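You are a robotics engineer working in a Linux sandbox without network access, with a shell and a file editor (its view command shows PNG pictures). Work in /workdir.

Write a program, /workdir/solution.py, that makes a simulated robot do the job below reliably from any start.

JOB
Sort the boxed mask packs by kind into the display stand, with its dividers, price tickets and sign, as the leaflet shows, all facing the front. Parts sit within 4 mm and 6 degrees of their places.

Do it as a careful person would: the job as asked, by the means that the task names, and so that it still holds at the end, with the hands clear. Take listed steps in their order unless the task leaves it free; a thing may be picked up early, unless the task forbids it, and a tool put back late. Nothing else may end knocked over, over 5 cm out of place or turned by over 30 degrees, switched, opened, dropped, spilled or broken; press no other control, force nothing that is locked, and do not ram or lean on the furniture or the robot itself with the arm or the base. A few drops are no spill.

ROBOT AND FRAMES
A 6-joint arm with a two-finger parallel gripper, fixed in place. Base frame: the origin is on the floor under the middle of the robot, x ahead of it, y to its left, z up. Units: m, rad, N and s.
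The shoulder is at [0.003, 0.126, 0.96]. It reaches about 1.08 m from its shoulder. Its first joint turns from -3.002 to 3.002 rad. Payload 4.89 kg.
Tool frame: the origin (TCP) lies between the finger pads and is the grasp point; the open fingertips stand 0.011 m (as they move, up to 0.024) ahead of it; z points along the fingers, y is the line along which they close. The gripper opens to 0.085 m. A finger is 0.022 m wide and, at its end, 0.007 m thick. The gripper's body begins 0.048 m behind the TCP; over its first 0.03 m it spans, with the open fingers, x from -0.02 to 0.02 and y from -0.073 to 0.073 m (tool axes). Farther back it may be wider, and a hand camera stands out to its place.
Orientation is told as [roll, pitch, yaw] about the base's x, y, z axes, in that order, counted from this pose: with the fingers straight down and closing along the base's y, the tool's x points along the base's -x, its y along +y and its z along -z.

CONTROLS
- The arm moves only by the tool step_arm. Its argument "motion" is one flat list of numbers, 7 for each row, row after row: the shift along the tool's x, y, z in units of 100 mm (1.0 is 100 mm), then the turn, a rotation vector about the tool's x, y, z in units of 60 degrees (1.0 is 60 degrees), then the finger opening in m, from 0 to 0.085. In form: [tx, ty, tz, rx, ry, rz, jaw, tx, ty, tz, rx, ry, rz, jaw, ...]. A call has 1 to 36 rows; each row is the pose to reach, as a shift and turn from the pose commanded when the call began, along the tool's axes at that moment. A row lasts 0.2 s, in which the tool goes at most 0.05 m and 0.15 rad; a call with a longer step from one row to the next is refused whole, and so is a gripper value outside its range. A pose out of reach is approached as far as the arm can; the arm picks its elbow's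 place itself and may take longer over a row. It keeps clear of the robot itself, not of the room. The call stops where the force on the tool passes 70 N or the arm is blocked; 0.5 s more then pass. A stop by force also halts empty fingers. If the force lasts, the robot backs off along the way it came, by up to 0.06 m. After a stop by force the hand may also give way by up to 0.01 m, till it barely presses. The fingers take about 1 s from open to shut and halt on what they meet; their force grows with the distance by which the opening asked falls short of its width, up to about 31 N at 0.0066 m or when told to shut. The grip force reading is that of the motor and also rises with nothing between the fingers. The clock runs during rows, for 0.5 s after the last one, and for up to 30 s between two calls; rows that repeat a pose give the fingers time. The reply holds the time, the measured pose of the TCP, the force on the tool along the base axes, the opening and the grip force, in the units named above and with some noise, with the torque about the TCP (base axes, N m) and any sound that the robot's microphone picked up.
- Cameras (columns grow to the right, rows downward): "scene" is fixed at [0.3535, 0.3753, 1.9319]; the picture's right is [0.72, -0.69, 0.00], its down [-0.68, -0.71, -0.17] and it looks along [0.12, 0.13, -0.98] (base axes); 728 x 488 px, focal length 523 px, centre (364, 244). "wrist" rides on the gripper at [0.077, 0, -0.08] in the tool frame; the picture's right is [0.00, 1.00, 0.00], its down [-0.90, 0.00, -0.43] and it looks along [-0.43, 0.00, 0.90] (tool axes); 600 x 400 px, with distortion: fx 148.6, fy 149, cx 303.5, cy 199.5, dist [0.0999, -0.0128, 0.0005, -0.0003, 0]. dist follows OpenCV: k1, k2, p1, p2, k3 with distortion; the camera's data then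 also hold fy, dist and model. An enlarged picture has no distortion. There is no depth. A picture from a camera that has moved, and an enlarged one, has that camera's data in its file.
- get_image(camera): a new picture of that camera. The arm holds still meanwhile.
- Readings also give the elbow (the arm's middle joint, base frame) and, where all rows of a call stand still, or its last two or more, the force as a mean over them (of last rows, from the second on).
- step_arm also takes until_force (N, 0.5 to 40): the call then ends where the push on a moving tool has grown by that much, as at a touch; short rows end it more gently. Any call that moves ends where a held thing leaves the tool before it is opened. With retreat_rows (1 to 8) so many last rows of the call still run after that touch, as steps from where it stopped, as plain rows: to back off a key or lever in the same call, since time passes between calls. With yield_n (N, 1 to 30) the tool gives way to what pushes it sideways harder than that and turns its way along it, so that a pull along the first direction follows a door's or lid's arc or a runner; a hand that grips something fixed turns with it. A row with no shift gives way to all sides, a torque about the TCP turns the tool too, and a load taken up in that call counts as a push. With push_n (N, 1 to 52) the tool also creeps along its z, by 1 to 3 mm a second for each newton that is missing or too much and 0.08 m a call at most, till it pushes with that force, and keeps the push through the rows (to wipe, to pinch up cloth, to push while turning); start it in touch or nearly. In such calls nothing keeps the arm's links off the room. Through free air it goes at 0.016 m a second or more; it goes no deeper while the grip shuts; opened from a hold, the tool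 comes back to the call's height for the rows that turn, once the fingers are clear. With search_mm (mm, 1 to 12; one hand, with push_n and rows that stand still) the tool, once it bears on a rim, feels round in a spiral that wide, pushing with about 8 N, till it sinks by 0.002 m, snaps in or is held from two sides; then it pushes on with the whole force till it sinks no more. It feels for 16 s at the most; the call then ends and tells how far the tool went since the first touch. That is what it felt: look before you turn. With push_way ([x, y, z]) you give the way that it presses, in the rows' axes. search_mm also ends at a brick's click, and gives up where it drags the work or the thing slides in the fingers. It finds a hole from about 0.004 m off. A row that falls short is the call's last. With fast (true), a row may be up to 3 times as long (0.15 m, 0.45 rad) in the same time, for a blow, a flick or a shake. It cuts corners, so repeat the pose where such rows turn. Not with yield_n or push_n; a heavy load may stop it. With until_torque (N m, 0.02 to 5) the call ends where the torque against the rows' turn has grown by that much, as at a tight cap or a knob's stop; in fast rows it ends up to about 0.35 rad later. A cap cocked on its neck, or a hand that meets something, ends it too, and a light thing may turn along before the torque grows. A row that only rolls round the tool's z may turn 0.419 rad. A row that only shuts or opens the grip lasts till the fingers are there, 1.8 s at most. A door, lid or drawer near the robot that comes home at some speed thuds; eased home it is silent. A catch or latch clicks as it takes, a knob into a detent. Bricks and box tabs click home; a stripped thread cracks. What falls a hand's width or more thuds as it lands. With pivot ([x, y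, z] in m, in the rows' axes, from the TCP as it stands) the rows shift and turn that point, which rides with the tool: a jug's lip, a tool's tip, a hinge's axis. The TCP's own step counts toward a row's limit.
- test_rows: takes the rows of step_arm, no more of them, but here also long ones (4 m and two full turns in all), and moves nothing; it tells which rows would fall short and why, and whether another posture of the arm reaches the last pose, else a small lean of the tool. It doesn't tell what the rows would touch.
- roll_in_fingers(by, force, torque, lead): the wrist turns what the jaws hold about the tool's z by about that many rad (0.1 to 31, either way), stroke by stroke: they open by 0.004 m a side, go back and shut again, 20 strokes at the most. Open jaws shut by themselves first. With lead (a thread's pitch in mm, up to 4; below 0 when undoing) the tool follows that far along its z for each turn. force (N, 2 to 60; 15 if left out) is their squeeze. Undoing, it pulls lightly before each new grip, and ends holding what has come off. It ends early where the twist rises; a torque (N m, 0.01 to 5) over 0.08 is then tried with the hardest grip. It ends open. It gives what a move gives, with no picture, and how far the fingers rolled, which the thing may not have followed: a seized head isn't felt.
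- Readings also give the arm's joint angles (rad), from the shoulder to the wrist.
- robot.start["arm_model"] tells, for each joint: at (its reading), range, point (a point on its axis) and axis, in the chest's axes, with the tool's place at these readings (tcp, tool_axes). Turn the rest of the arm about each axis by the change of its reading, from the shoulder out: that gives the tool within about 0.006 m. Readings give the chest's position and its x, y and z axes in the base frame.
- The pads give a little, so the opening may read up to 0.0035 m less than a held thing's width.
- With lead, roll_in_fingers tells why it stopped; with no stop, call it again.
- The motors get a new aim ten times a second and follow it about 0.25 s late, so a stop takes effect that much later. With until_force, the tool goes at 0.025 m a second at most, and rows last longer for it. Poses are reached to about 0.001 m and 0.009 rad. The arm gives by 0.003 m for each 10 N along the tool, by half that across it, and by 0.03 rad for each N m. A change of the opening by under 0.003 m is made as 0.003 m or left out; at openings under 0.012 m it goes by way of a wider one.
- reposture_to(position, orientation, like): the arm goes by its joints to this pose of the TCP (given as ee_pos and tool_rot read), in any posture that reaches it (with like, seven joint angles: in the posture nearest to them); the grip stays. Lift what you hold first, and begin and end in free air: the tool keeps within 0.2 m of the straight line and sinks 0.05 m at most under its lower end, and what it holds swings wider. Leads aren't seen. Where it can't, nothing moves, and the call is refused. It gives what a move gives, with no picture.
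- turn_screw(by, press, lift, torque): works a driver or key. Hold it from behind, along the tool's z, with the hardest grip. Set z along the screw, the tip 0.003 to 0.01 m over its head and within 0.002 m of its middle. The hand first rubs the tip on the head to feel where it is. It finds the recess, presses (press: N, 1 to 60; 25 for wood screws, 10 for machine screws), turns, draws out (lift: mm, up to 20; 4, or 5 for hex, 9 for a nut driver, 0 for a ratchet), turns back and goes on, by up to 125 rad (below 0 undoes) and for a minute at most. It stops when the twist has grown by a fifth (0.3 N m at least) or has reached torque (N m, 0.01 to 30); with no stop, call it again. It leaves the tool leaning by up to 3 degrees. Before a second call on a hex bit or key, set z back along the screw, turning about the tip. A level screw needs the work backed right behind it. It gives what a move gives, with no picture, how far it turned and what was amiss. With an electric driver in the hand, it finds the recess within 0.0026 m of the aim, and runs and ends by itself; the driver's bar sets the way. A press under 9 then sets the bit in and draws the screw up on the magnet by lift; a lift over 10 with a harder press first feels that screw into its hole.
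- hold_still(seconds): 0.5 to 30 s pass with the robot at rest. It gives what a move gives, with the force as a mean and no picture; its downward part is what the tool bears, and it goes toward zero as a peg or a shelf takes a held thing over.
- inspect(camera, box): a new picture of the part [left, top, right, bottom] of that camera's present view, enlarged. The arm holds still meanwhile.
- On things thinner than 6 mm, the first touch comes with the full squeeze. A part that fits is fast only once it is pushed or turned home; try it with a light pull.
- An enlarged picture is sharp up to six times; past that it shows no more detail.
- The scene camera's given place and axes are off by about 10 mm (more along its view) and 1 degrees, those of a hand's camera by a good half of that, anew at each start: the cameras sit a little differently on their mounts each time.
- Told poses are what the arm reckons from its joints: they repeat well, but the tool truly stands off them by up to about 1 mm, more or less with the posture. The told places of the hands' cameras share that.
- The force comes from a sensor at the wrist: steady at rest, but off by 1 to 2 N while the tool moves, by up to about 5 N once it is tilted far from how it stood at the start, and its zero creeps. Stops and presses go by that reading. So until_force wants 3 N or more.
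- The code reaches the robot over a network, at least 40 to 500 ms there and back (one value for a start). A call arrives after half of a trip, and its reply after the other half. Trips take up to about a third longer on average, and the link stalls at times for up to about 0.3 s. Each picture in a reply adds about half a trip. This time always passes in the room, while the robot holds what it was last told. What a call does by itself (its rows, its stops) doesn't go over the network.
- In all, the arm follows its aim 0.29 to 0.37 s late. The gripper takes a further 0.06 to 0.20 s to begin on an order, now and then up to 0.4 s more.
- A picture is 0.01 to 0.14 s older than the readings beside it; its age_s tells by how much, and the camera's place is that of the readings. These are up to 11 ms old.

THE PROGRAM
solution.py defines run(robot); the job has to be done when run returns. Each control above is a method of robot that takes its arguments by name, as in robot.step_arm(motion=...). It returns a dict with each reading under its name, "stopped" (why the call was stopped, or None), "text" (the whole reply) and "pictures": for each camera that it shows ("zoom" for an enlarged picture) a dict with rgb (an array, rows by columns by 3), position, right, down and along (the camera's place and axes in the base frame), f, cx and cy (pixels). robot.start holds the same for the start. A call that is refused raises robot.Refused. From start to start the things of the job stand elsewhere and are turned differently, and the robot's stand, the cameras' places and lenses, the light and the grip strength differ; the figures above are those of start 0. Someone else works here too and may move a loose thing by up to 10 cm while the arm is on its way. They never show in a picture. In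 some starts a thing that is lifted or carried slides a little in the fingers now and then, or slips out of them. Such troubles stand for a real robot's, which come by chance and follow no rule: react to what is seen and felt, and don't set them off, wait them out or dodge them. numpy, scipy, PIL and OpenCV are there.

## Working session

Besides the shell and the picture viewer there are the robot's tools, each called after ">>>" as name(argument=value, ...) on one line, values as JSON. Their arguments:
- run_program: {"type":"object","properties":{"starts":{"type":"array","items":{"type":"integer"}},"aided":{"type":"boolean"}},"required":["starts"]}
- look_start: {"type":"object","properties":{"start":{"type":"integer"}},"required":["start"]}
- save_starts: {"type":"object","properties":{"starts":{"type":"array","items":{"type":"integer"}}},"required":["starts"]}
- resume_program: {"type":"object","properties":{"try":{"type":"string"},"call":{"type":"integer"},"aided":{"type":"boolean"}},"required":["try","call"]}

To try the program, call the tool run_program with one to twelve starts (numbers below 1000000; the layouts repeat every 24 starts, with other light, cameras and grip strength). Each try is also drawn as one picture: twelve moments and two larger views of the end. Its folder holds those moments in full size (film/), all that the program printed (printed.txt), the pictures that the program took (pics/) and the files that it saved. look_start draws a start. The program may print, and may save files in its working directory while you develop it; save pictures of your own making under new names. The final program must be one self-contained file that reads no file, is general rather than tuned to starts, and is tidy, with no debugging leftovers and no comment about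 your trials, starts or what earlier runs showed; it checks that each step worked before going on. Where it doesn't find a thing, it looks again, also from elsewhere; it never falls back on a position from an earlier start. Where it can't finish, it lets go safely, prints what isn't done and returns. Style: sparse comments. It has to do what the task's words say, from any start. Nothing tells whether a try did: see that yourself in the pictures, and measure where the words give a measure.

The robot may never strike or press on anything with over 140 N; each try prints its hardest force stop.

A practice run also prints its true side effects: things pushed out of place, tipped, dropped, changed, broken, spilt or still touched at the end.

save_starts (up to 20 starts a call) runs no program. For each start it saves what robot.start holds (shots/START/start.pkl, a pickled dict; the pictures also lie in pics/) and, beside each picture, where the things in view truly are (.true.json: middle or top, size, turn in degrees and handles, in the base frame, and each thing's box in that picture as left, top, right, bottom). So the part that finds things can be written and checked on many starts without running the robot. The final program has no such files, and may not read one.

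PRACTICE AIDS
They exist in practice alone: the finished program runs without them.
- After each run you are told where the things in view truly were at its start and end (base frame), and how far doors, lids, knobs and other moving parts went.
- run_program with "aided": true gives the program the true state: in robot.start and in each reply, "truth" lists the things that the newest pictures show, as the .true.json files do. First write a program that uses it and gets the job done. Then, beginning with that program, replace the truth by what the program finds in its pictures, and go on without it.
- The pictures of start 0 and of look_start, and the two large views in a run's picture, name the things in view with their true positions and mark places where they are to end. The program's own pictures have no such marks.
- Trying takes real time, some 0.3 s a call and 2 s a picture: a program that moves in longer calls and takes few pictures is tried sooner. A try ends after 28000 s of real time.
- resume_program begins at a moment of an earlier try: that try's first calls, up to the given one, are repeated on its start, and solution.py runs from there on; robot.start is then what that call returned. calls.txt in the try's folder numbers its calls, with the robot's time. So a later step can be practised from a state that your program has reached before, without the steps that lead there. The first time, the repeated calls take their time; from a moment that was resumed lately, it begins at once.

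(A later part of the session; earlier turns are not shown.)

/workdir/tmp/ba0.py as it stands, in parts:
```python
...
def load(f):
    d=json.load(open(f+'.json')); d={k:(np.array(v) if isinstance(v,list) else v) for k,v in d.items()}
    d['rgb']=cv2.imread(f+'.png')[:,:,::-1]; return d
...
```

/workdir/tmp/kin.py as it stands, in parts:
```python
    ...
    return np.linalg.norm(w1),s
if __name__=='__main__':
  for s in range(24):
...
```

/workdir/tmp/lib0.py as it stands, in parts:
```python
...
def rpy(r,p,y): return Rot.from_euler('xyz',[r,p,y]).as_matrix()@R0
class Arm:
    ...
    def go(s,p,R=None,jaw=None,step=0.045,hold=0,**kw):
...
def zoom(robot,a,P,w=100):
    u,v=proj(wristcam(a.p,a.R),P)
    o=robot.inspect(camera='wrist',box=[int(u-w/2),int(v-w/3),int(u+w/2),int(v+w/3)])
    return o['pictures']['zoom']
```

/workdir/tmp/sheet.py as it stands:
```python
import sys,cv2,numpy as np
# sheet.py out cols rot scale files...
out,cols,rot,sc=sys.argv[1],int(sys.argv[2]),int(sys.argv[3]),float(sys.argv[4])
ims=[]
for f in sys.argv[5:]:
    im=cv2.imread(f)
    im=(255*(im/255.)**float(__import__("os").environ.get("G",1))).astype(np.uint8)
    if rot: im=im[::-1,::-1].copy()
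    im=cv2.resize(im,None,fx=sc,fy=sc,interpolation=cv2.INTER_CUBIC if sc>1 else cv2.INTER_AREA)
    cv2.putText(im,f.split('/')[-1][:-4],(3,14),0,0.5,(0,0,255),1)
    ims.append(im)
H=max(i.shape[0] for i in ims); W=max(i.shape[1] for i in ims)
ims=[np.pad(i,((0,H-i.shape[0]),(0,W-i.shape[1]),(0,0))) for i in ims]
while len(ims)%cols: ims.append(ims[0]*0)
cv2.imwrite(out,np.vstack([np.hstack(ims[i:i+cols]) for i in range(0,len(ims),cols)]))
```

```bash
cd /workdir
cd runs/007_start1/pics; F=($(ls *zoom.png)); G=0.7 python3 /workdir/tmp/sheet.py /workdir/tmp/a.png 3 0 1 ${F[@]:0:12}
```

```text
(no output)
```

View /workdir/tmp/a.png

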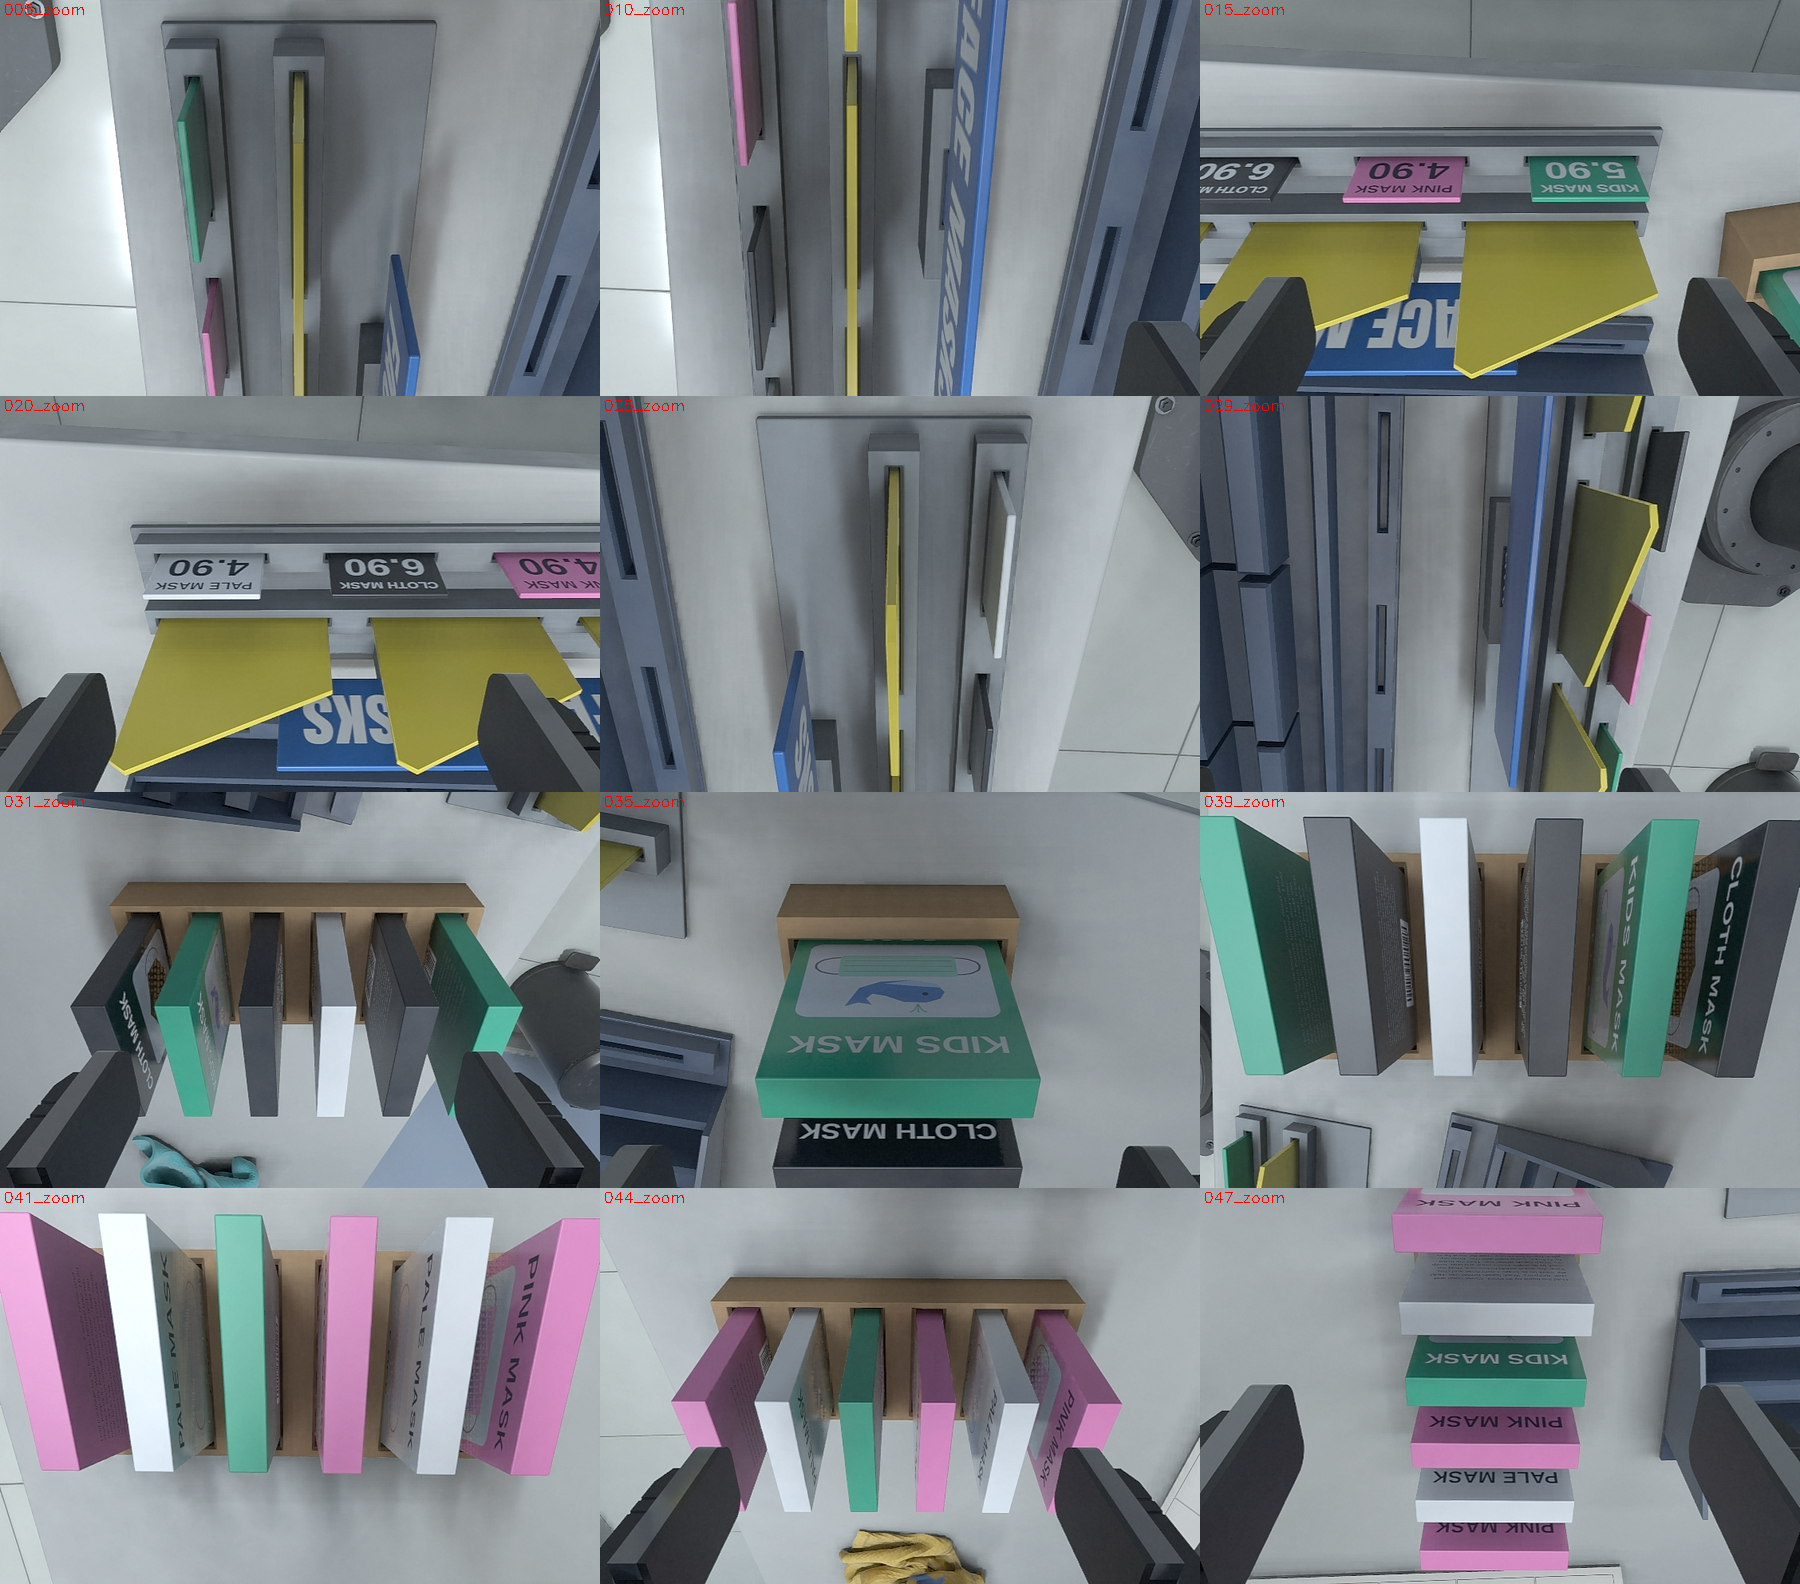

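```bash
cd /workdir
cat > tmp/cam.py <<'E'
import pickle,json,numpy as np
from scipy.spatial.transform import Rotation as Rot
for s in range(0,24,3):
    d=pickle.load(open(f'shots/{s}/start.pkl','rb')); m=d['arm_model']; p=d['pictures']['wrist']
    R=np.array(m['tool_axes']).T; t=np.array(m['tcp'])+d['chest position']
    C=np.stack([p['right'],p['down'],p['along']],1)
    print(s,np.round(R.T@(p['position']-t),4),np.round(R.T@C,4).ravel(),p['cx'],p['cy'],p['dist'])
E
python3 tmp/cam.py
cat > tmp/pick.py <<'E'
exec(open('tmp/ba0.py').read().split('picks={')[0])
dt=np.array([0.0002,0.0035,0.005]); dR=Rot.from_rotvec([-0.0138,0.0044,-0.0053]).as_matrix()
D='runs/007_start1/pics/%03d_zoom'
def ray(n,u,v,c,yaw):
    p=load(D%n); C=np.stack([p['right'],p['down'],p['along']],1); pos=p['position']+C@dt; C=C@dR
    F=Rot.from_euler('z',yaw,degrees=True).as_matrix()
    return F.T@(pos-[*c,0.74])*1000, F.T@C@[(u-p['cx'])/p['f'],(v-p['cy'])/p['f'],1]
def at(tag,n,u,v,ax,val,fr):
    o,d=ray(n,u,v,*fr); print(tag,np.round(o+d*(val-o[ax])/d[ax],1))
rk=((0.39,0.413),-42); tr=((0.2445,0.715),-31)
at('base',5,163,22,2,3,rk); at('base',5,436,22,2,3,rk); at('base',25,157,21,2,3,rk); at('base',25,431,21,2,3,rk)
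at('trail bot',5,170,39,2,3,rk);at('trail bot',5,216,39,2,3,rk);at('trail top',5,166,52,0,-170,rk);at('trail top',5,218,52,0,-170,rk)
at('drail bot',5,276,39,2,3,rk);at('drail top',5,274,56,0,-170,rk);at('drail top',5,325,56,0,-170,rk)
at('blk bot',10,326,69,2,3,rk);at('blk top',10,324,89,0,-33,rk);at('blk top',10,325,278,0,33,rk)
at('div',15,456,294,1,0,rk);at('div',15,272,377,1,0,rk);at('div',15,256,366,1,0,rk);at('div base',15,436,222,1,-1.5,rk);at('div base',15,266,222,1,-1.5,rk)
at('sign',15,316,374,1,38,rk);at('sign',20,278,374,1,38,rk);at('sign',20,285,283,1,36,rk)
at('tick',15,448,201,1,-38,rk);at('tick',15,332,201,1,-38,rk)
at('tray bot',31,129,91,2,0,tr);at('tray bot',31,467,91,2,0,tr);at('tray bot',35,191,92,2,0,tr);at('tray bot',35,405,92,2,0,tr)
at('tray top',35,178,124,1,-128,tr);at('tray top',31,110,114,0,57,tr);at('pack',35,157,286,2,139,tr);at('pack',35,440,325,2,139,tr)
E
python3 tmp/pick.py
```

```text
0 [ 0.0766 -0.001  -0.0792] [-2.000e-04 -9.027e-01 -4.302e-01  1.000e+00 -3.000e-04  3.000e-04
 -4.000e-04 -4.302e-01  9.027e-01] 303.5 199.5 [ 0.0999 -0.0128  0.0005 -0.0003  0.    ]
3 [ 0.0762  0.0004 -0.0796] [ 1.100e-03 -9.029e-01 -4.299e-01  1.000e+00  8.000e-04  9.000e-04
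 -5.000e-04 -4.299e-01  9.029e-01] 303.5 199.5 [ 0.0999 -0.0128  0.0005 -0.0003  0.    ]
6 [ 0.076  -0.0007 -0.0794] [ 1.000e-03 -9.030e-01 -4.297e-01  1.000e+00  9.000e-04  5.000e-04
 -2.000e-04 -4.297e-01  9.030e-01] 303.5 199.5 [ 0.0999 -0.0128  0.0005 -0.0003  0.    ]
9 [ 0.077  -0.0012 -0.0796] [ 6.000e-04 -9.026e-01 -4.305e-01  1.000e+00  6.000e-04  2.000e-04
  1.000e-04 -4.305e-01  9.026e-01] 303.5 199.5 [ 0.0999 -0.0128  0.0005 -0.0003  0.    ]
12 [ 0.0761  0.001  -0.0794] [-1.800e-03 -9.019e-01 -4.321e-01  1.000e+00 -1.600e-03 -6.000e-04
 -2.000e-04 -4.321e-01  9.019e-01] 303.5 199.5 [ 0.0999 -0.0128  0.0005 -0.0003  0.    ]
15 [ 0.0765 -0.0009 -0.0789] [ 9.000e-04 -9.024e-01 -4.308e-01  1.000e+00  6.000e-04  9.000e-04
 -6.000e-04 -4.308e-01  9.024e-01] 303.5 199.5 [ 0.0999 -0.0128  0.0005 -0.0003  0.    ]
18 [ 0.0775  0.0007 -0.0796] [ 2.000e-04 -9.024e-01 -4.309e-01  1.000e+00 -1.000e-04  7.000e-04
 -8.000e-04 -4.309e-01  9.024e-01] 303.5 199.5 [ 0.0999 -0.0128  0.0005 -0.0003  0.    ]
21 [ 0.0762  0.0006 -0.0794] [-0.000e+00 -9.024e-01 -4.308e-01  1.000e+00  3.000e-04 -6.000e-04
  7.000e-04 -4.308e-01  9.024e-01] 303.5 199.5 [ 0.0999 -0.0128  0.0005 -0.0003  0.    ]
base [-180.7  -50.2    3. ]
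base [-181.2   49.     3. ]
base [179.7  51.8   3. ]
base [180.3 -47.8   3. ]
trail bot [-174.6  -48.4    3. ]
trail bot [-174.7  -31.4    3. ]
trail top [-170.   -50.3    3.5]
trail top [-170.   -31.     3.2]
drail bot [-174.8   -9.2    3. ]
drail top [-170.    -9.9    7.3]
drail top [-170.     8.9    7. ]
blk bot [-39.8  29.5   3. ]
blk top [-33.   28.6   8. ]
blk top [33.  29.1 43.9]
div [-168.     0.    76.8]
div [-80.7   0.  121.4]
div [-73.7   0.  116.3]
div base [-169.9   -1.5   24.6]
div base [-72.8  -1.5  24.9]
sign [-100.3   38.    96.1]
sign [98.8 38.  96.5]
sign [96.8 36.  37.3]
tick [-162.8  -38.    52.1]
tick [-107.3  -38.    52.3]
tray bot [ 51.8 131.4   0. ]
tray bot [  53.1 -131.1    0. ]
tray bot [  53.8 -128.9    0. ]
tray bot [ -56.  -129.5    0. ]
tray top [  54.2 -128.    37.5]
tray top [ 57.  126.7  49.1]
pack [  45.4 -116.   139. ]
pack [-51.  -98.5 139. ]
```

```bash
cd /workdir; mkdir -p dev; cat > dev/geo.py <<'E'
import numpy as np
import cv2
from scipy.ndimage import map_coordinates
from scipy.spatial.transform import Rotation

MM = 0.001


def pose(p=(0, 0, 0), rotvec=(0, 0, 0)):
    T = np.eye(4)
    T[:3, :3] = Rotation.from_rotvec(rotvec).as_matrix()
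    T[:3, 3] = p
    return T


def apply(T, P):
    return np.asarray(P) @ T[:3, :3].T + T[:3, 3]


inv = np.linalg.inv


class Shape:
    """Convex solids, and the edges that show on them. Built in mm, kept in m."""

    def __init__(self):
        self.solids, self.edges = [], []

    def outline(self, ring):
        ring = np.array(ring) * MM
        self.edges += list(zip(ring, np.roll(ring, -1, 0)))

    def loft(self, *rings, edges=True):
        rings = np.array(rings, float) * MM
        middle = rings.mean((0, 1))
        faces = [rings[0], rings[-1]]
        for a, b in zip(rings, rings[1:]):
            faces += [np.array([a[i - 1], a[i], b[i], b[i - 1]]) for i in range(len(a))]
            if edges:
                self.edges += list(zip(a, b))
        planes = []
        for face in faces:
            n = np.cross(face, np.roll(face, -1, 0)).sum(0)
            n *= np.sign(n @ (face.mean(0) - middle)) / np.linalg.norm(n)
            planes.append([*n, -n @ face.mean(0)])
        self.solids.append(np.array(planes))
        if edges:
            for ring in rings:
                self.outline(ring / MM)
        return self

    def box(self, x0, x1, y0, y1, z0, z1, **kw):
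        return self.loft(rect(x0, x1, y0, y1, z0), rect(x0, x1, y0, y1, z1), **kw)

    def along_x(self, x0, x1, profile):
        return self.loft(*[[(x, y, z) for y, z in profile] for x in (x0, x1)])

    def along_y(self, y0, y1, profile):
        return self.loft(*[[(x, y, z) for x, z in profile] for y in (y0, y1)])


def rect(x0, x1, y0, y1, z):
    return [(x0, y0, z), (x1, y0, z), (x1, y1, z), (x0, y1, z)]


def hidden(solids, eye, P, skin=0.0003):
    out = np.zeros(len(P), bool)
    for planes in solids:
        a = planes[:, :3] @ eye + planes[:, 3] + skin
        b = P @ planes[:, :3].T + planes[:, 3] + skin
        t = a / np.where(a == b, 1e-12, a - b)
        enter = np.where(a > 0, np.where(b < 0, t, 2.0), 0.0).max(1)
        leave = np.where((a <= 0) & (b > 0), t, 1.0).min(1)
        out |= enter < leave
    return out
E
cat > dev/fitmodel.py <<'E'
import sys,json,pickle,os; sys.path.insert(0,'dev')
from geo import *
from scipy.optimize import least_squares
P0=dict(xo=206.5,xi=202.6,by=91,bz=7,swf=-53.3,swb=61,swfz=53.7,swbz=99,fwz=44,bwz=88,p0=-34.5,pit=38,pw=10.2,ch=2,chz=4,r1z=57.6,step=22,lane=102.1,sw=1.95,sch=2.1,xr=1.4,
 xl=200.2,ty=-80.5,rw=7.6,rz=23,tmx=30,tmy=3.1,py=82.3,px=24,pyw=8,pz=190,mx=16.8,my=4.4,nx=14.4,ny=2.15,nz=2.6,
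 kx=180,ky=50,kz=3,krx=175,kry=9,krz=23,krow=39,kdz=24,kbx=40,kby=9,kbz=36,ktp=90,kdp=120,ktmx=30,ktmy=3,kdmx=49.5,kdmy=3,
 dx=47.5,dy=1.5,d0=7,ds=69,dt=113,dc=8,dcz=5,tx=28,tyy=1.5,t0=7,th=44,sx=100,sy=2,s0=37,s1=94,
 ax=54,ay=129,az=36,ap=43,amx=50,amy=12,wx=47,wy=9,w0=4,wh=135)
def stand(p):
    g=type('g',(),p); s=Shape()
    s.box(-g.xo,g.xo,-g.by,g.by,0,g.bz)
    for k in (-1,1): s.along_x(k*g.xi,k*g.xo,[(g.swf,g.bz),(g.swb,g.bz),(g.swb,g.swbz),(g.swf,g.swfz)])
    a=g.p0-g.pw; s.along_x(-g.xi,g.xi,[(g.swf,g.bz),(a,g.bz),(a,g.fwz-g.chz),(a-g.ch,g.fwz),(g.swf,g.fwz)])
    b=g.p0+2*g.pit+g.pw; s.along_x(-g.xi,g.xi,[(g.swb,g.bz),(b,g.bz),(b,g.bwz-g.chz),(b+g.ch,g.bwz),(g.swb,g.bwz)])
    for l in range(4):
        x0=(l-2)*g.lane+g.sw if l else -g.xi; x1=(l-1)*g.lane-g.sw if l<3 else g.xi
        c0=g.sch if l else g.xr; c1=g.sch if l<3 else g.xr
        for k in (0,1):
            y0=g.p0+k*g.pit+g.pw; y1=y0+g.pit-2*g.pw; z=g.r1z+k*g.step
            s.loft(rect(x0,x1,y0,y1,g.bz+k*g.step),rect(x0,x1,y0,y1,z-g.chz),rect(x0+c0,x1-c1,y0+g.ch,y1-g.ch,z))
            s.box(x0,x1,y0 if k else y1,y1+2*g.pw,g.bz,g.bz+(k+1)*g.step,edges=False) if False else s.box(x0,x1,y1,y1+2*g.pw,g.bz,g.bz+(k+1)*g.step)
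        x=(l-1.5)*g.lane; s.outline(rect(x-g.tmx,x+g.tmx,g.ty-g.tmy,g.ty+g.tmy,g.rz))
    s.box(-g.xl,g.xl,g.ty-g.rw,g.ty+g.rw,g.bz,g.rz)
    s.box(-g.px,g.px,g.py-g.pyw,g.py+g.pyw,g.bz,g.pz)
    s.outline(rect(-g.mx,g.mx,g.py-g.my,g.py+g.my,g.pz))
    return s
def rack(p):
    g=type('g',(),p); s=Shape()
    s.box(-g.kx,g.kx,-g.ky,g.ky,0,g.kz)
    s.box(-g.krx,g.krx,-g.krow-g.kry,-g.krow+g.kry,g.kz,g.krz); s.box(-g.krx,g.krx,-g.kry,g.kry,g.kz,g.kdz)
    s.box(-g.kbx,g.kbx,g.krow-g.kby,g.krow+g.kby,g.kz,g.kbz)
    for i in range(4):
        x=(i-1.5)*g.ktp; s.outline(rect(x-g.ktmx,x+g.ktmx,-g.krow-g.ktmy,-g.krow+g.ktmy,g.krz))
        s.box(x-g.tx,x+g.tx,-g.krow-g.tyy,-g.krow+g.tyy,g.t0,g.t0+g.th)
    for i in range(3):
        x=(i-1)*g.kdp; s.outline(rect(x-g.kdmx,x+g.kdmx,-g.kdmy,g.kdmy,g.kdz))
        s.along_y(-g.dy,g.dy,[(x-g.dx,g.d0),(x+g.dx,g.d0),(x+g.dx,g.d0+g.dt-g.dcz),(x+g.dx-g.dc,g.d0+g.dt),(x-g.dx,g.d0+g.ds)])
    s.box(-g.sx,g.sx,g.krow-g.sy,g.krow+g.sy,g.s0,g.s1)
    return s
def tray(p):
    g=type('g',(),p); s=Shape()
    s.box(-g.ax,g.ax,-g.ay,g.ay,0,g.az)
    for i in range(6):
        y=(i-2.5)*g.ap; s.outline(rect(-g.amx,g.amx,y-g.amy,y+g.amy,g.az)); s.box(-g.wx,g.wx,y-g.wy,y+g.wy,g.w0,g.w0+g.wh)
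    return s
def grip():
    s=Shape()
    for k in (-1,1):
        s.loft(rect(-13,13,k*40,k*53,13),rect(-14,14,k*40,k*60,-26),edges=False); s.loft(rect(-20,20,k*25,k*75,-24),rect(-20,20,k*15,k*75,-80),edges=False)
    s.box(-30,38,-45,45,-130,-50,edges=False); return s
def load(f):
    d=json.load(open(f[:-4]+'.json')); d={k:(np.array(v) if isinstance(v,list) else v) for k,v in d.items()}
    d['rgb']=cv2.imread(f)[:,:,::-1]; T=np.eye(4); T[:3,:3]=Rotation.from_matrix(np.stack([d['right'],d['down'],d['along']],1)).as_matrix(); T[:3,3]=d['position']; d['T']=T
    d['g']=cv2.GaussianBlur(np.sqrt(d['rgb'].astype(np.float32)+4),(0,0),0.7); d['name']=f; return d
import glob
fs=sorted(glob.glob('runs/005_start1/pics/*zoom.png'))[5:]+sorted(glob.glob('runs/006_start1/pics/*zoom.png'))[:18]+sorted(glob.glob('runs/007_start1/pics/*zoom.png'))[:12]
pics=[load(f) for f in fs]
CAM=pose((0.0777,-0.0004,-0.0794)); CAM[:3,:3]=[[0,-.9026,-.4305],[1,0,0],[0,-.4305,.9026]]
keys=list(P0)
q=np.r_[0.0002,0.0035,0.005,-0.0138,0.0044,-0.0053, 0.5206,0.5514,-0.7774, 0.39,0.413,np.radians(-42), 0.2445,0.715,np.radians(-31), 0.647+0.1075*np.sin(np.radians(47)),0.1894+0.1075*np.cos(np.radians(47)),np.radians(-47),0.0,[P0[k]*MM for k in keys]]
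q0=q.copy()
if os.path.exists('dev/q.npy') and len(sys.argv)<2: q=np.load('dev/q.npy')
def build(q):
    p=dict(zip(keys,q[19:]/MM)); t=tray(p)
    sh=[stand(p),rack(p),t,t]; Ts=[pose((q[6+3*i],q[7+3*i],0.74+q[18]),(0,0,q[8+3*i])) for i in range(4)]
    E=np.concatenate([apply(T,np.array(s.edges)) for s,T in zip(sh,Ts)])
    return sh,Ts,E
def proj(pic,q,P):
    d=apply(inv(pic['T']@pose(q[:3],q[3:6])),P); return pic['f']*d[:,:2]/d[:,2:]+[pic['cx']-.5,pic['cy']-.5],d[:,2]
G=grip()
def samples(pic,q,sh,Ts,E):
    L=np.linalg.norm(E[:,1]-E[:,0],axis=1); idx=[];tt=[]
    for i,l in enumerate(L):
        n=int(l/0.004) if l>0.012 else (1 if l>0.003 else 0)
        idx+=[i]*n; tt+=list((np.arange(n)+.5)/max(n,1))
    idx=np.array(idx); tt=np.array(tt)[:,None]; P=E[idx,0]*(1-tt)+E[idx,1]*tt
    uv,z=proj(pic,q,P); h,w=pic['g'].shape[:2]; ok=(z>0.02)&(uv>6).all(1)&(uv<[w-7,h-7]).all(1)
    idx,tt,P,uv=idx[ok],tt[ok],P[ok],uv[ok]
    eye=(pic['T']@pose(q[:3],q[3:6]))[:3,3]; hid=np.zeros(len(P),bool)
    for s,T in list(zip(sh,Ts))+[(G,pic['T']@inv(CAM))]: hid|=hidden(s.solids,apply(inv(T),eye),apply(inv(T),P))
    idx,tt,P,uv=idx[~hid],tt[~hid],P[~hid],uv[~hid]
    t=proj(pic,q,P+0.001*(E[idx,1]-E[idx,0])/L[idx,None])[0]-uv; t/=np.linalg.norm(t,axis=1)[:,None]
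    return idx,tt,uv,t
def match(pic,uv,t,R):
    n=t[:,::-1]*[1,-1]; s=np.arange(-R-1,R+1.1,0.5); a=np.arange(-3,4,1.5)
    X=uv[:,None,None]+s[None,:,None,None]*n[:,None,None]+a[None,None,:,None]*t[:,None,None]
    v=cv2.remap(pic['g'],X[...,0].reshape(len(uv),-1).astype(np.float32),X[...,1].reshape(len(uv),-1).astype(np.float32),cv2.INTER_LINEAR,borderMode=cv2.BORDER_REPLICATE).reshape(len(uv),len(s),len(a),3).mean(2)
    g=np.linalg.norm(v[:,2:]-v[:,:-2],axis=2); s=s[1:-1]
    pk=(g[:,1:-1]>g[:,2:])&(g[:,1:-1]>=g[:,:-2])&(g[:,1:-1]>0.2)
    sc=np.where(pk,np.minimum(g[:,1:-1],1.0)**.5*np.exp(-(s[1:-1]/R)**2*2),0); j=sc.argmax(1); i=np.arange(len(uv))
    a,b,c=g[i,j],g[i,j+1],g[i,j+2]; off=s[j+1]+0.25*(a-c)/np.minimum(a-2*b+c,-1e-6)
    return uv+off[:,None]*n,n,sc.max(1)>0
if __name__=='__main__':
  for R in (8,6,5,4,3,3,2,2):
    sh,Ts,E=build(q); M=[]
    for pic in pics:
        idx,tt,uv,t=samples(pic,q,sh,Ts,E); m,n,ok=match(pic,uv,t,R); M.append((idx[ok],tt[ok],m[ok],n[ok]))
    def res(q,per=None):
        E=build(q)[2]
        return [((proj(pic,q,E[i,0]*(1-t)+E[i,1]*t)[0]-m)*n).sum(1) for pic,(i,t,m,n) in zip(pics,M)]
    for it in range(3):
        r=np.concatenate(res(q)); J=np.stack([(np.concatenate(res(q+1e-5*e))-r)/1e-5 for e in np.eye(len(q))],1) if it==0 else J
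        w=1/(1+(r/(R/4))**2)*0.1; lam=np.full(len(q),1/0.003**2); lam[:18]=1/0.01**2
        for k in ('pz','wh','w0','d0','t0'): lam[19+keys.index(k)]=1/0.00001**2
        q=q-np.linalg.solve(J.T@(w[:,None]*J)+np.diag(lam),J.T@(w*r)+lam*(q-q0))
    r=np.concatenate(res(q)); print(R,len(r),np.median(np.abs(r)))
  np.save('dev/q.npy',q); print(np.round(q[:19],4)); print({k:round(float(v/MM),1) for k,v in zip(keys,q[19:])})
  sh,Ts,E=build(q); os.makedirs('tmp/ov',exist_ok=True)
  for k,pic in enumerate(pics):
    idx,tt,uv,t=samples(pic,q,sh,Ts,E); m,n,ok=match(pic,uv,t,2)
    im=(255*(pic['rgb'][:,:,::-1]/255.)**.6).astype(np.uint8).copy()
    for u,tn,o in zip(uv,t,ok): cv2.line(im,tuple(((u-2*tn)*16).astype(int)),tuple(((u+2*tn)*16).astype(int)),(0,255,0) if o else (0,0,255),1,cv2.LINE_AA,4)
    cv2.imwrite(f'tmp/ov/{k:02d}.png',im)
E
time python3 dev/fitmodel.py new; python3 tmp/sheet.py tmp/a.png 3 0 1 tmp/ov/{00,03,15,16,18,20,32,34,38}.png
```

```text
8 44778 0.523242478301454
6 44827 0.38354523982352007
5 45499 0.33489978687008354
4 45381 0.31156174190757413
3 44977 0.3040796408355737
3 45138 0.30421595930105555
2 44632 0.29688302007262374
2 44598 0.2970033430358856
[ 3.000e-04  5.000e-03  6.900e-03 -6.200e-03  4.500e-03 -3.000e-03
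  5.207e-01  5.520e-01 -7.783e-01  3.900e-01  4.136e-01 -7.286e-01
  2.436e-01  7.159e-01 -5.423e-01  7.258e-01  2.625e-01 -8.277e-01
  1.000e-04]
{'xo': 206.5, 'xi': 202.8, 'by': 90.7, 'bz': 8.1, 'swf': -53.9, 'swb': 60.1, 'swfz': 52.1, 'swbz': 100.0, 'fwz': 42.3, 'bwz': 86.2, 'p0': -34.9, 'pit': 38.0, 'pw': 10.5, 'ch': 1.9, 'chz': 3.3, 'r1z': 56.3, 'step': 21.9, 'lane': 102.1, 'sw': 2.1, 'sch': 1.9, 'xr': 2.0, 'xl': 200.3, 'ty': -80.9, 'rw': 8.0, 'rz': 21.1, 'tmx': 30.2, 'tmy': 3.1, 'py': 81.9, 'px': 23.9, 'pyw': 7.9, 'pz': 190.0, 'mx': 16.2, 'my': 4.7, 'nx': 14.4, 'ny': 2.1, 'nz': 2.6, 'kx': 180.7, 'ky': 50.4, 'kz': 1.8, 'krx': 175.1, 'kry': 8.8, 'krz': 16.6, 'krow': 38.0, 'kdz': 24.8, 'kbx': 39.9, 'kby': 8.7, 'kbz': 33.3, 'ktp': 90.1, 'kdp': 120.1, 'ktmx': 30.0, 'ktmy': 1.2, 'kdmx': 50.2, 'kdmy': 3.5, 'dx': 47.4, 'dy': 1.5, 'd0': 7.0, 'ds': 70.0, 'dt': 113.0, 'dc': 7.4, 'dcz': 4.7, 'tx': 27.8, 'tyy': 1.4, 't0': 7.0, 'th': 43.8, 'sx': 100.0, 'sy': 1.9, 's0': 34.8, 's1': 93.8, 'ax': 55.0, 'ay': 129.8, 'az': 41.8, 'ap': 43.0, 'amx': 51.0, 'amy': 12.2, 'wx': 46.8, 'wy': 8.8, 'w0': 4.0, 'wh': 135.0}
real	0m27.690s
user	0m28.898s
sys	0m0.518s
```

View /workdir/tmp/a.png

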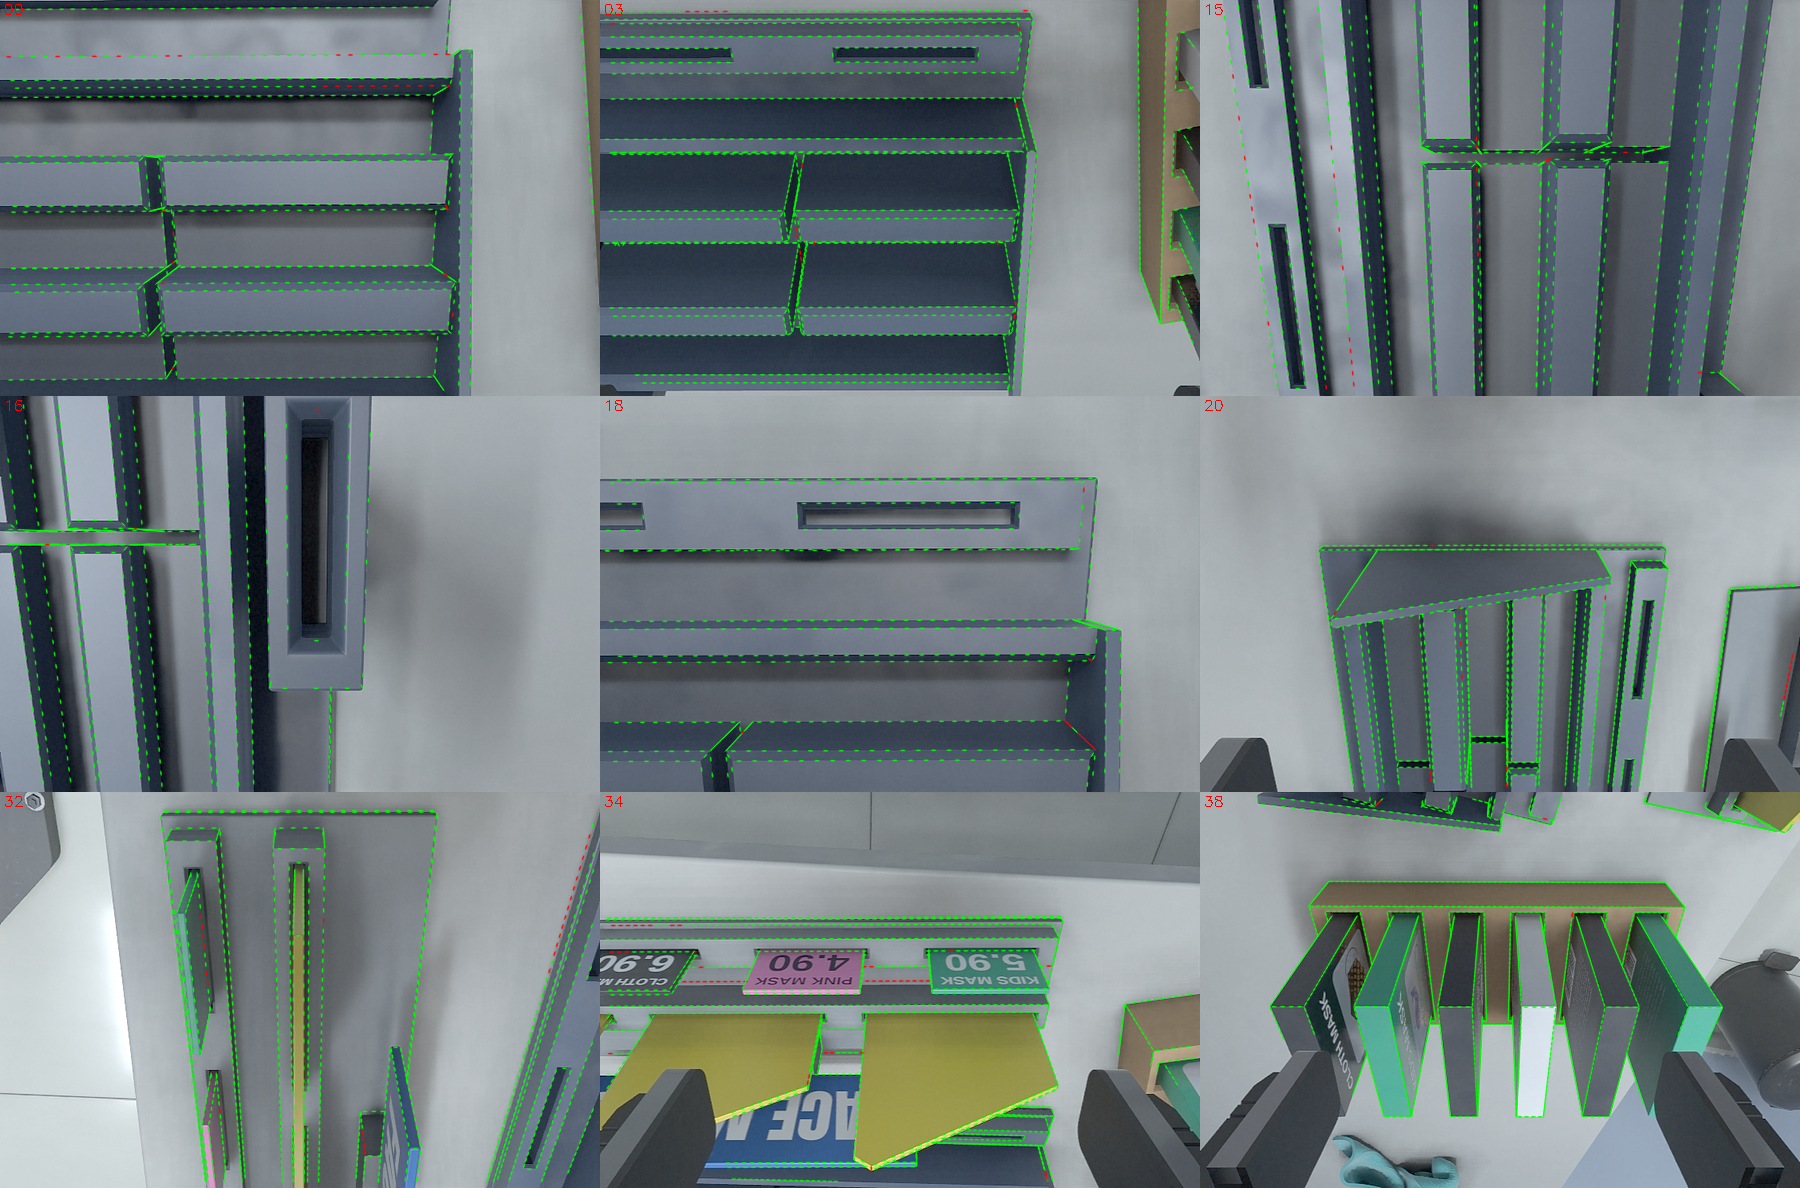

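```bash
cd /workdir; python3 - <<'E'
import numpy as np,re
s=open('dev/fitmodel.py').read()
exec(s[s.index('P0=dict'):s.index('def stand')]); keys=list(P0)
q=np.load('dev/q.npy')
for k,v in dict(kz=3,krz=18,ktmy=3.3,kbz=35,kdz=25).items(): q[19+keys.index(k)]=v/1000
np.save('dev/q.npy',q)
open('dev/fitmodel.py','w').write(s.replace('for R in (8,6,5,4,3,3,2,2)','for R in (3,3,2,2,2)'))
E
python3 dev/fitmodel.py | tail -1 | cut -c 480-; python3 tmp/sheet.py tmp/a.png 2 0 1.4 tmp/ov/{13,33}.png
cat tmp/lib0.py > solution.py; cat >> solution.py <<'E'
def run(robot):
    a=Arm(robot)
    def cam():
        pic=robot.inspect(camera='wrist',box=[250,200,350,260])['pictures']['zoom']; o=a.last
        C=np.stack([pic['right'],pic['down'],pic['along']],1); R=rpy(*o['tool_rot'])
        Rc=C@np.array([[0,-.9026,-.4305],[1,0,0],[0,-.4305,.9026]]).T
        print(o['ee_pos'],o['joint angles'],np.round(Rc.T@(pic['position']-o['ee_pos'])*1000,1),np.round(Rot.from_matrix(R.T@Rc).as_rotvec()*1000,1),'err',np.round((o['ee_pos']-a.p)*1000,1),np.round(Rot.from_matrix(a.R.T@Rc).as_rotvec()*1000,1),o['time_s'])
    cam()
    a.go([0.45,0.4,1.05],rpy(0,0,2.3)); cam()
    a.go([0.25,0.7,1.05],rpy(0,0.5,-0.8)); cam()
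    a.go([0.6,0.6,1.05],rpy(0,0,-0.8)); cam()
    rows=[]
    for i in range(1,31): rows+=list(a.R.T@np.array([.707,.707,0])*i*0.03)+[0,0,0,0.085]
    print(robot.test_rows(motion=[float(x) for x in rows]))
    for i in range(8):
        a.go(a.p+np.array([.707,.707,0])*(0.035 if i==0 else 0.004)); cam()
E
```

```text
 1.9, 'krx': 175.2, 'kry': 8.8, 'krz': 16.7, 'krow': 38.0, 'kdz': 24.8, 'kbx': 39.9, 'kby': 8.7, 'kbz': 33.3, 'ktp': 90.1, 'kdp': 120.1, 'ktmx': 30.7, 'ktmy': 3.4, 'kdmx': 50.2, 'kdmy': 3.5, 'dx': 47.4, 'dy': 1.5, 'd0': 7.0, 'ds': 70.0, 'dt': 113.0, 'dc': 7.4, 'dcz': 4.7, 'tx': 27.8, 'tyy': 1.4, 't0': 7.0, 'th': 43.7, 'sx': 100.0, 'sy': 1.9, 's0': 34.8, 's1': 93.8, 'ax': 55.0, 'ay': 129.8, 'az': 41.8, 'ap': 43.0, 'amx': 51.0, 'amy': 12.2, 'wx': 46.8, 'wy': 8.8, 'w0': 4.0, 'wh': 135.0}
```

View /workdir/tmp/a.png

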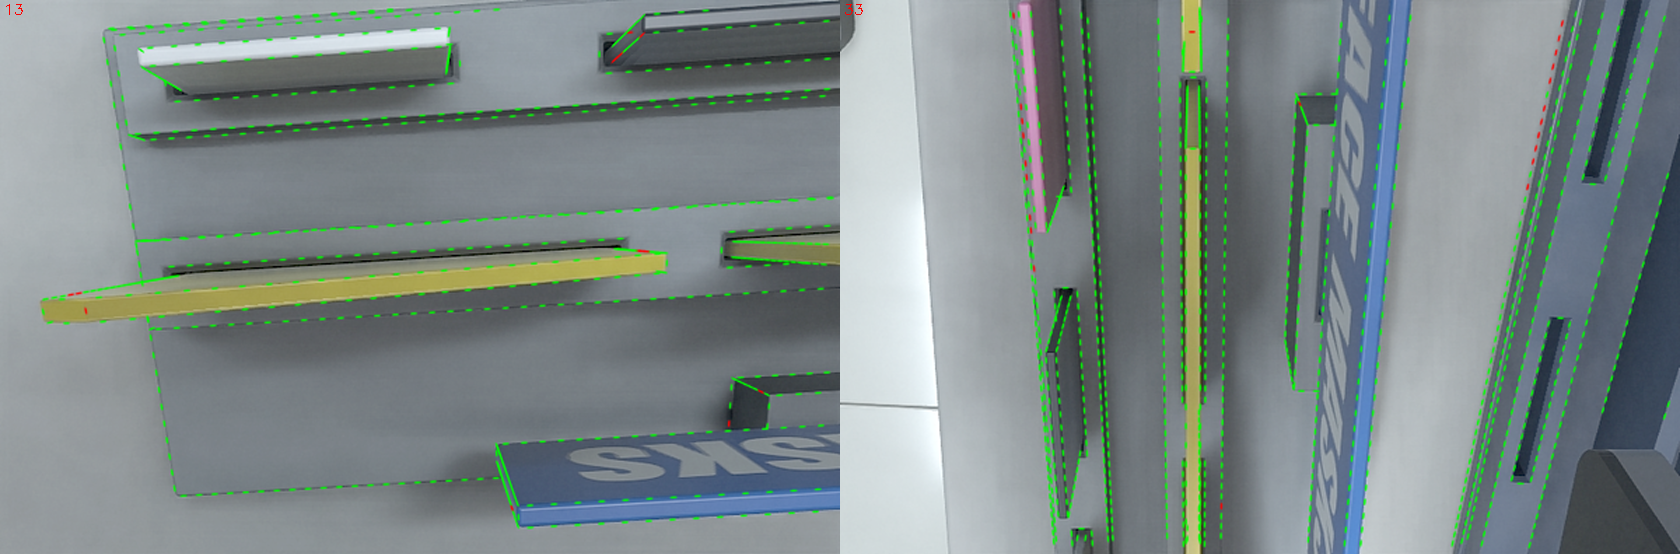

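>>> run_program(starts=[0])

```text
start 0: the program ran to its end; ended at 28 s after 24 calls; force stops 0; side effects: none; picture: runs/008_start0/film.png
truly, at the start (base frame, m): mask display stand middle [0.536, 0.712, 0.835], turned -44.0 degrees; lane divider middle [0.324, 0.654, 0.803], turned -134.0 degrees; lane divider middle [0.41, 0.57, 0.803], turned -134.0 degrees; lane divider middle [0.496, 0.486, 0.803], turned -134.0 degrees; black price ticket middle [0.415, 0.512, 0.769], turned -44.0 degrees; green price ticket middle [0.287, 0.638, 0.769], turned -44.0 degrees; white price ticket middle [0.48, 0.449, 0.769], turned -44.0 degrees; pink price ticket middle [0.351, 0.575, 0.769], turned -44.0 degrees; mask sign middle [0.437, 0.598, 0.791], turned -44.0 degrees; boxed kids mask pack middle [0.142, 0.817, 0.811], turned -53.0 degrees; boxed cloth mask pack middle [0.177, 0.842, 0.811], turned -53.0 degrees; boxed pale mask pack middle [0.211, 0.868, 0.811], turned -53.0 degrees; boxed cloth mask pack middle [0.246, 0.894, 0.811], turned 127.0 degrees; boxed kids mask pack middle [0.28, 0.919, 0.811], turned -53.0 degrees; boxed cloth mask pack middle [0.315, 0.945, 0.811], turned -53.0 degrees; boxed pink mask pack middle [0.629, 0.35, 0.811], turned -51.0 degrees
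truly, at the end (base frame, m): mask display stand middle [0.536, 0.712, 0.835], turned -44.0 degrees; lane divider middle [0.324, 0.654, 0.803], turned -134.0 degrees; lane divider middle [0.41, 0.57, 0.803], turned -134.0 degrees; lane divider middle [0.496, 0.486, 0.803], turned -134.0 degrees; black price ticket middle [0.415, 0.512, 0.769], turned -44.0 degrees; green price ticket middle [0.287, 0.638, 0.769], turned -44.0 degrees; white price ticket middle [0.48, 0.449, 0.769], turned -44.0 degrees; pink price ticket middle [0.351, 0.575, 0.769], turned -44.0 degrees; mask sign middle [0.437, 0.598, 0.791], turned -44.0 degrees; boxed kids mask pack middle [0.142, 0.817, 0.811], turned -53.0 degrees; boxed cloth mask pack middle [0.177, 0.842, 0.811], turned -53.0 degrees; boxed pale mask pack middle [0.211, 0.868, 0.811], turned -53.0 degrees; boxed cloth mask pack middle [0.246, 0.894, 0.811], turned 127.0 degrees; boxed kids mask pack middle [0.28, 0.919, 0.811], turned -53.0 degrees; boxed cloth mask pack middle [0.315, 0.945, 0.811], turned -53.0 degrees; boxed pink mask pack middle [0.629, 0.35, 0.811], turned -51.0 degrees
ad; no clear posture reaches the last pose from here; it does with the tool turned by [0.524, 0.0, 0.0] rad about the base axes)', 'pictures': {}}
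[0.6239, 0.6257, 1.0507] [0.677, 0.965, 0.0, 0.374, 1.342, 1.569, 1.477] [ 76.   -0.3 -78.5] [-0.   2.2  0.4] err [-0.8  1.   0.7] [-3.   2.2 -0.7] 16.2
[0.6273, 0.6278, 1.0502] [0.677, 0.991, 0.0, 0.325, 1.318, 1.569, 1.475] [ 75.8  -0.2 -79.3] [-0.  -0.   0.2] err [-0.3  0.2  0.2] [-3.   2.  -0.8] 18.7
[0.6301, 0.631, 1.0496] [0.677, 1.023, 0.0, 0.265, 1.29, 1.569, 1.477] [ 75.8  -0.3 -79. ] [0.1 0.2 0.1] err [-0.3  0.6 -0.4] [-2.9  2.2 -0.9] 20.2
[0.6332, 0.634, 1.05] [0.677, 1.068, 0.0, 0.175, 1.246, 1.569, 1.477] [ 75.9  -0.3 -79.1] [-0.4  0.3  0. ] err [-0.   0.8  0. ] [-3.4  2.3 -1. ] 21.7
[0.6354, 0.6364, 1.0499] [0.679, 1.122, 0.0, 0.065, 1.19, 1.569, 1.477] [ 75.8  -0.3 -78.9] [ 1.3 -0.1  0. ] err [-0.7  0.3 -0.1] [-3.7  1.9 -1. ] 23.2
SHORT time_s: 24.7
ee_pos: [0.6354, 0.6362, 1.0496]
tool_rot: [0.003, 0.002, -0.799]
contact_force: [-0.1, -0.6, -0.1]
torque: [0.04, 0.0, -0.03]
gripper_width: 0.0851
gripper_force: 0.1
joint angles: [0.679, 1.122, 0.0, 0.065, 1.19, 1.569, 1.477]
elbow: [0.3542, 0.246, 1.1439]
out of reach, approached as far as the arm can: row 1 (row 1: joint 3 at its end (1 is at the shoulder); short by 0.004 m and 0.0 rad)
joints allow a turn about the tool's z of: [1.571, -4.538]
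chest position: [-0.0, -0.0, 0.9601]
chest axes: [[1.0, 0.0, 0.0], [0.0, 1.0, 0.0], [0.0, 0.0, 1.0]]
[0.6354, 0.6362, 1.0496] [0.679, 1.122, 0.0, 0.065, 1.19, 1.569, 1.477] [ 75.9  -0.3 -79.2] [-0.6 -0.   0. ] err [0. 0. 0.] [-0.6 -0.   0. ] 24.7
[0.6373, 0.6386, 1.0489] [0.679, 1.143, 0.0, 0.026, 1.182, 1.567, 1.477] [ 75.6  -0.3 -79.1] [-0.3  0.3  0.3] err [-0.9 -0.4 -0.7] [-9.3  0.3  0.3] 26.4
SHORT time_s: 27.9
ee_pos: [0.6373, 0.6385, 1.0489]
tool_rot: [0.012, 0.002, -0.799]
contact_force: [0.0, -0.6, -0.4]
torque: [0.07, -0.01, -0.02]
gripper_width: 0.0851
gripper_force: 0.1
joint angles: [0.679, 1.143, 0.0, 0.026, 1.182, 1.567, 1.477]
elbow: [0.3567, 0.2479, 1.1369]
out of reach, approached as far as the arm can: row 1 (row 1: joint 3 at its end (1 is at the shoulder); short by 0.006 m and 0.0 rad)
joints allow a turn about the tool's z of: [1.571, -4.538]
chest position: [-0.0, -0.0, 0.9601]
chest axes: [[1.0, 0.0, 0.0], [0.0, 1.0, 0.0], [0.0, 0.0, 1.0]]
[0.6373, 0.6385, 1.0489] [0.679, 1.143, 0.0, 0.026, 1.182, 1.567, 1.477] [ 75.7  -0.2 -79.1] [-0.3  0.3  0.3] err [0. 0. 0.] [-0.3  0.3  0.3] 27.9
```

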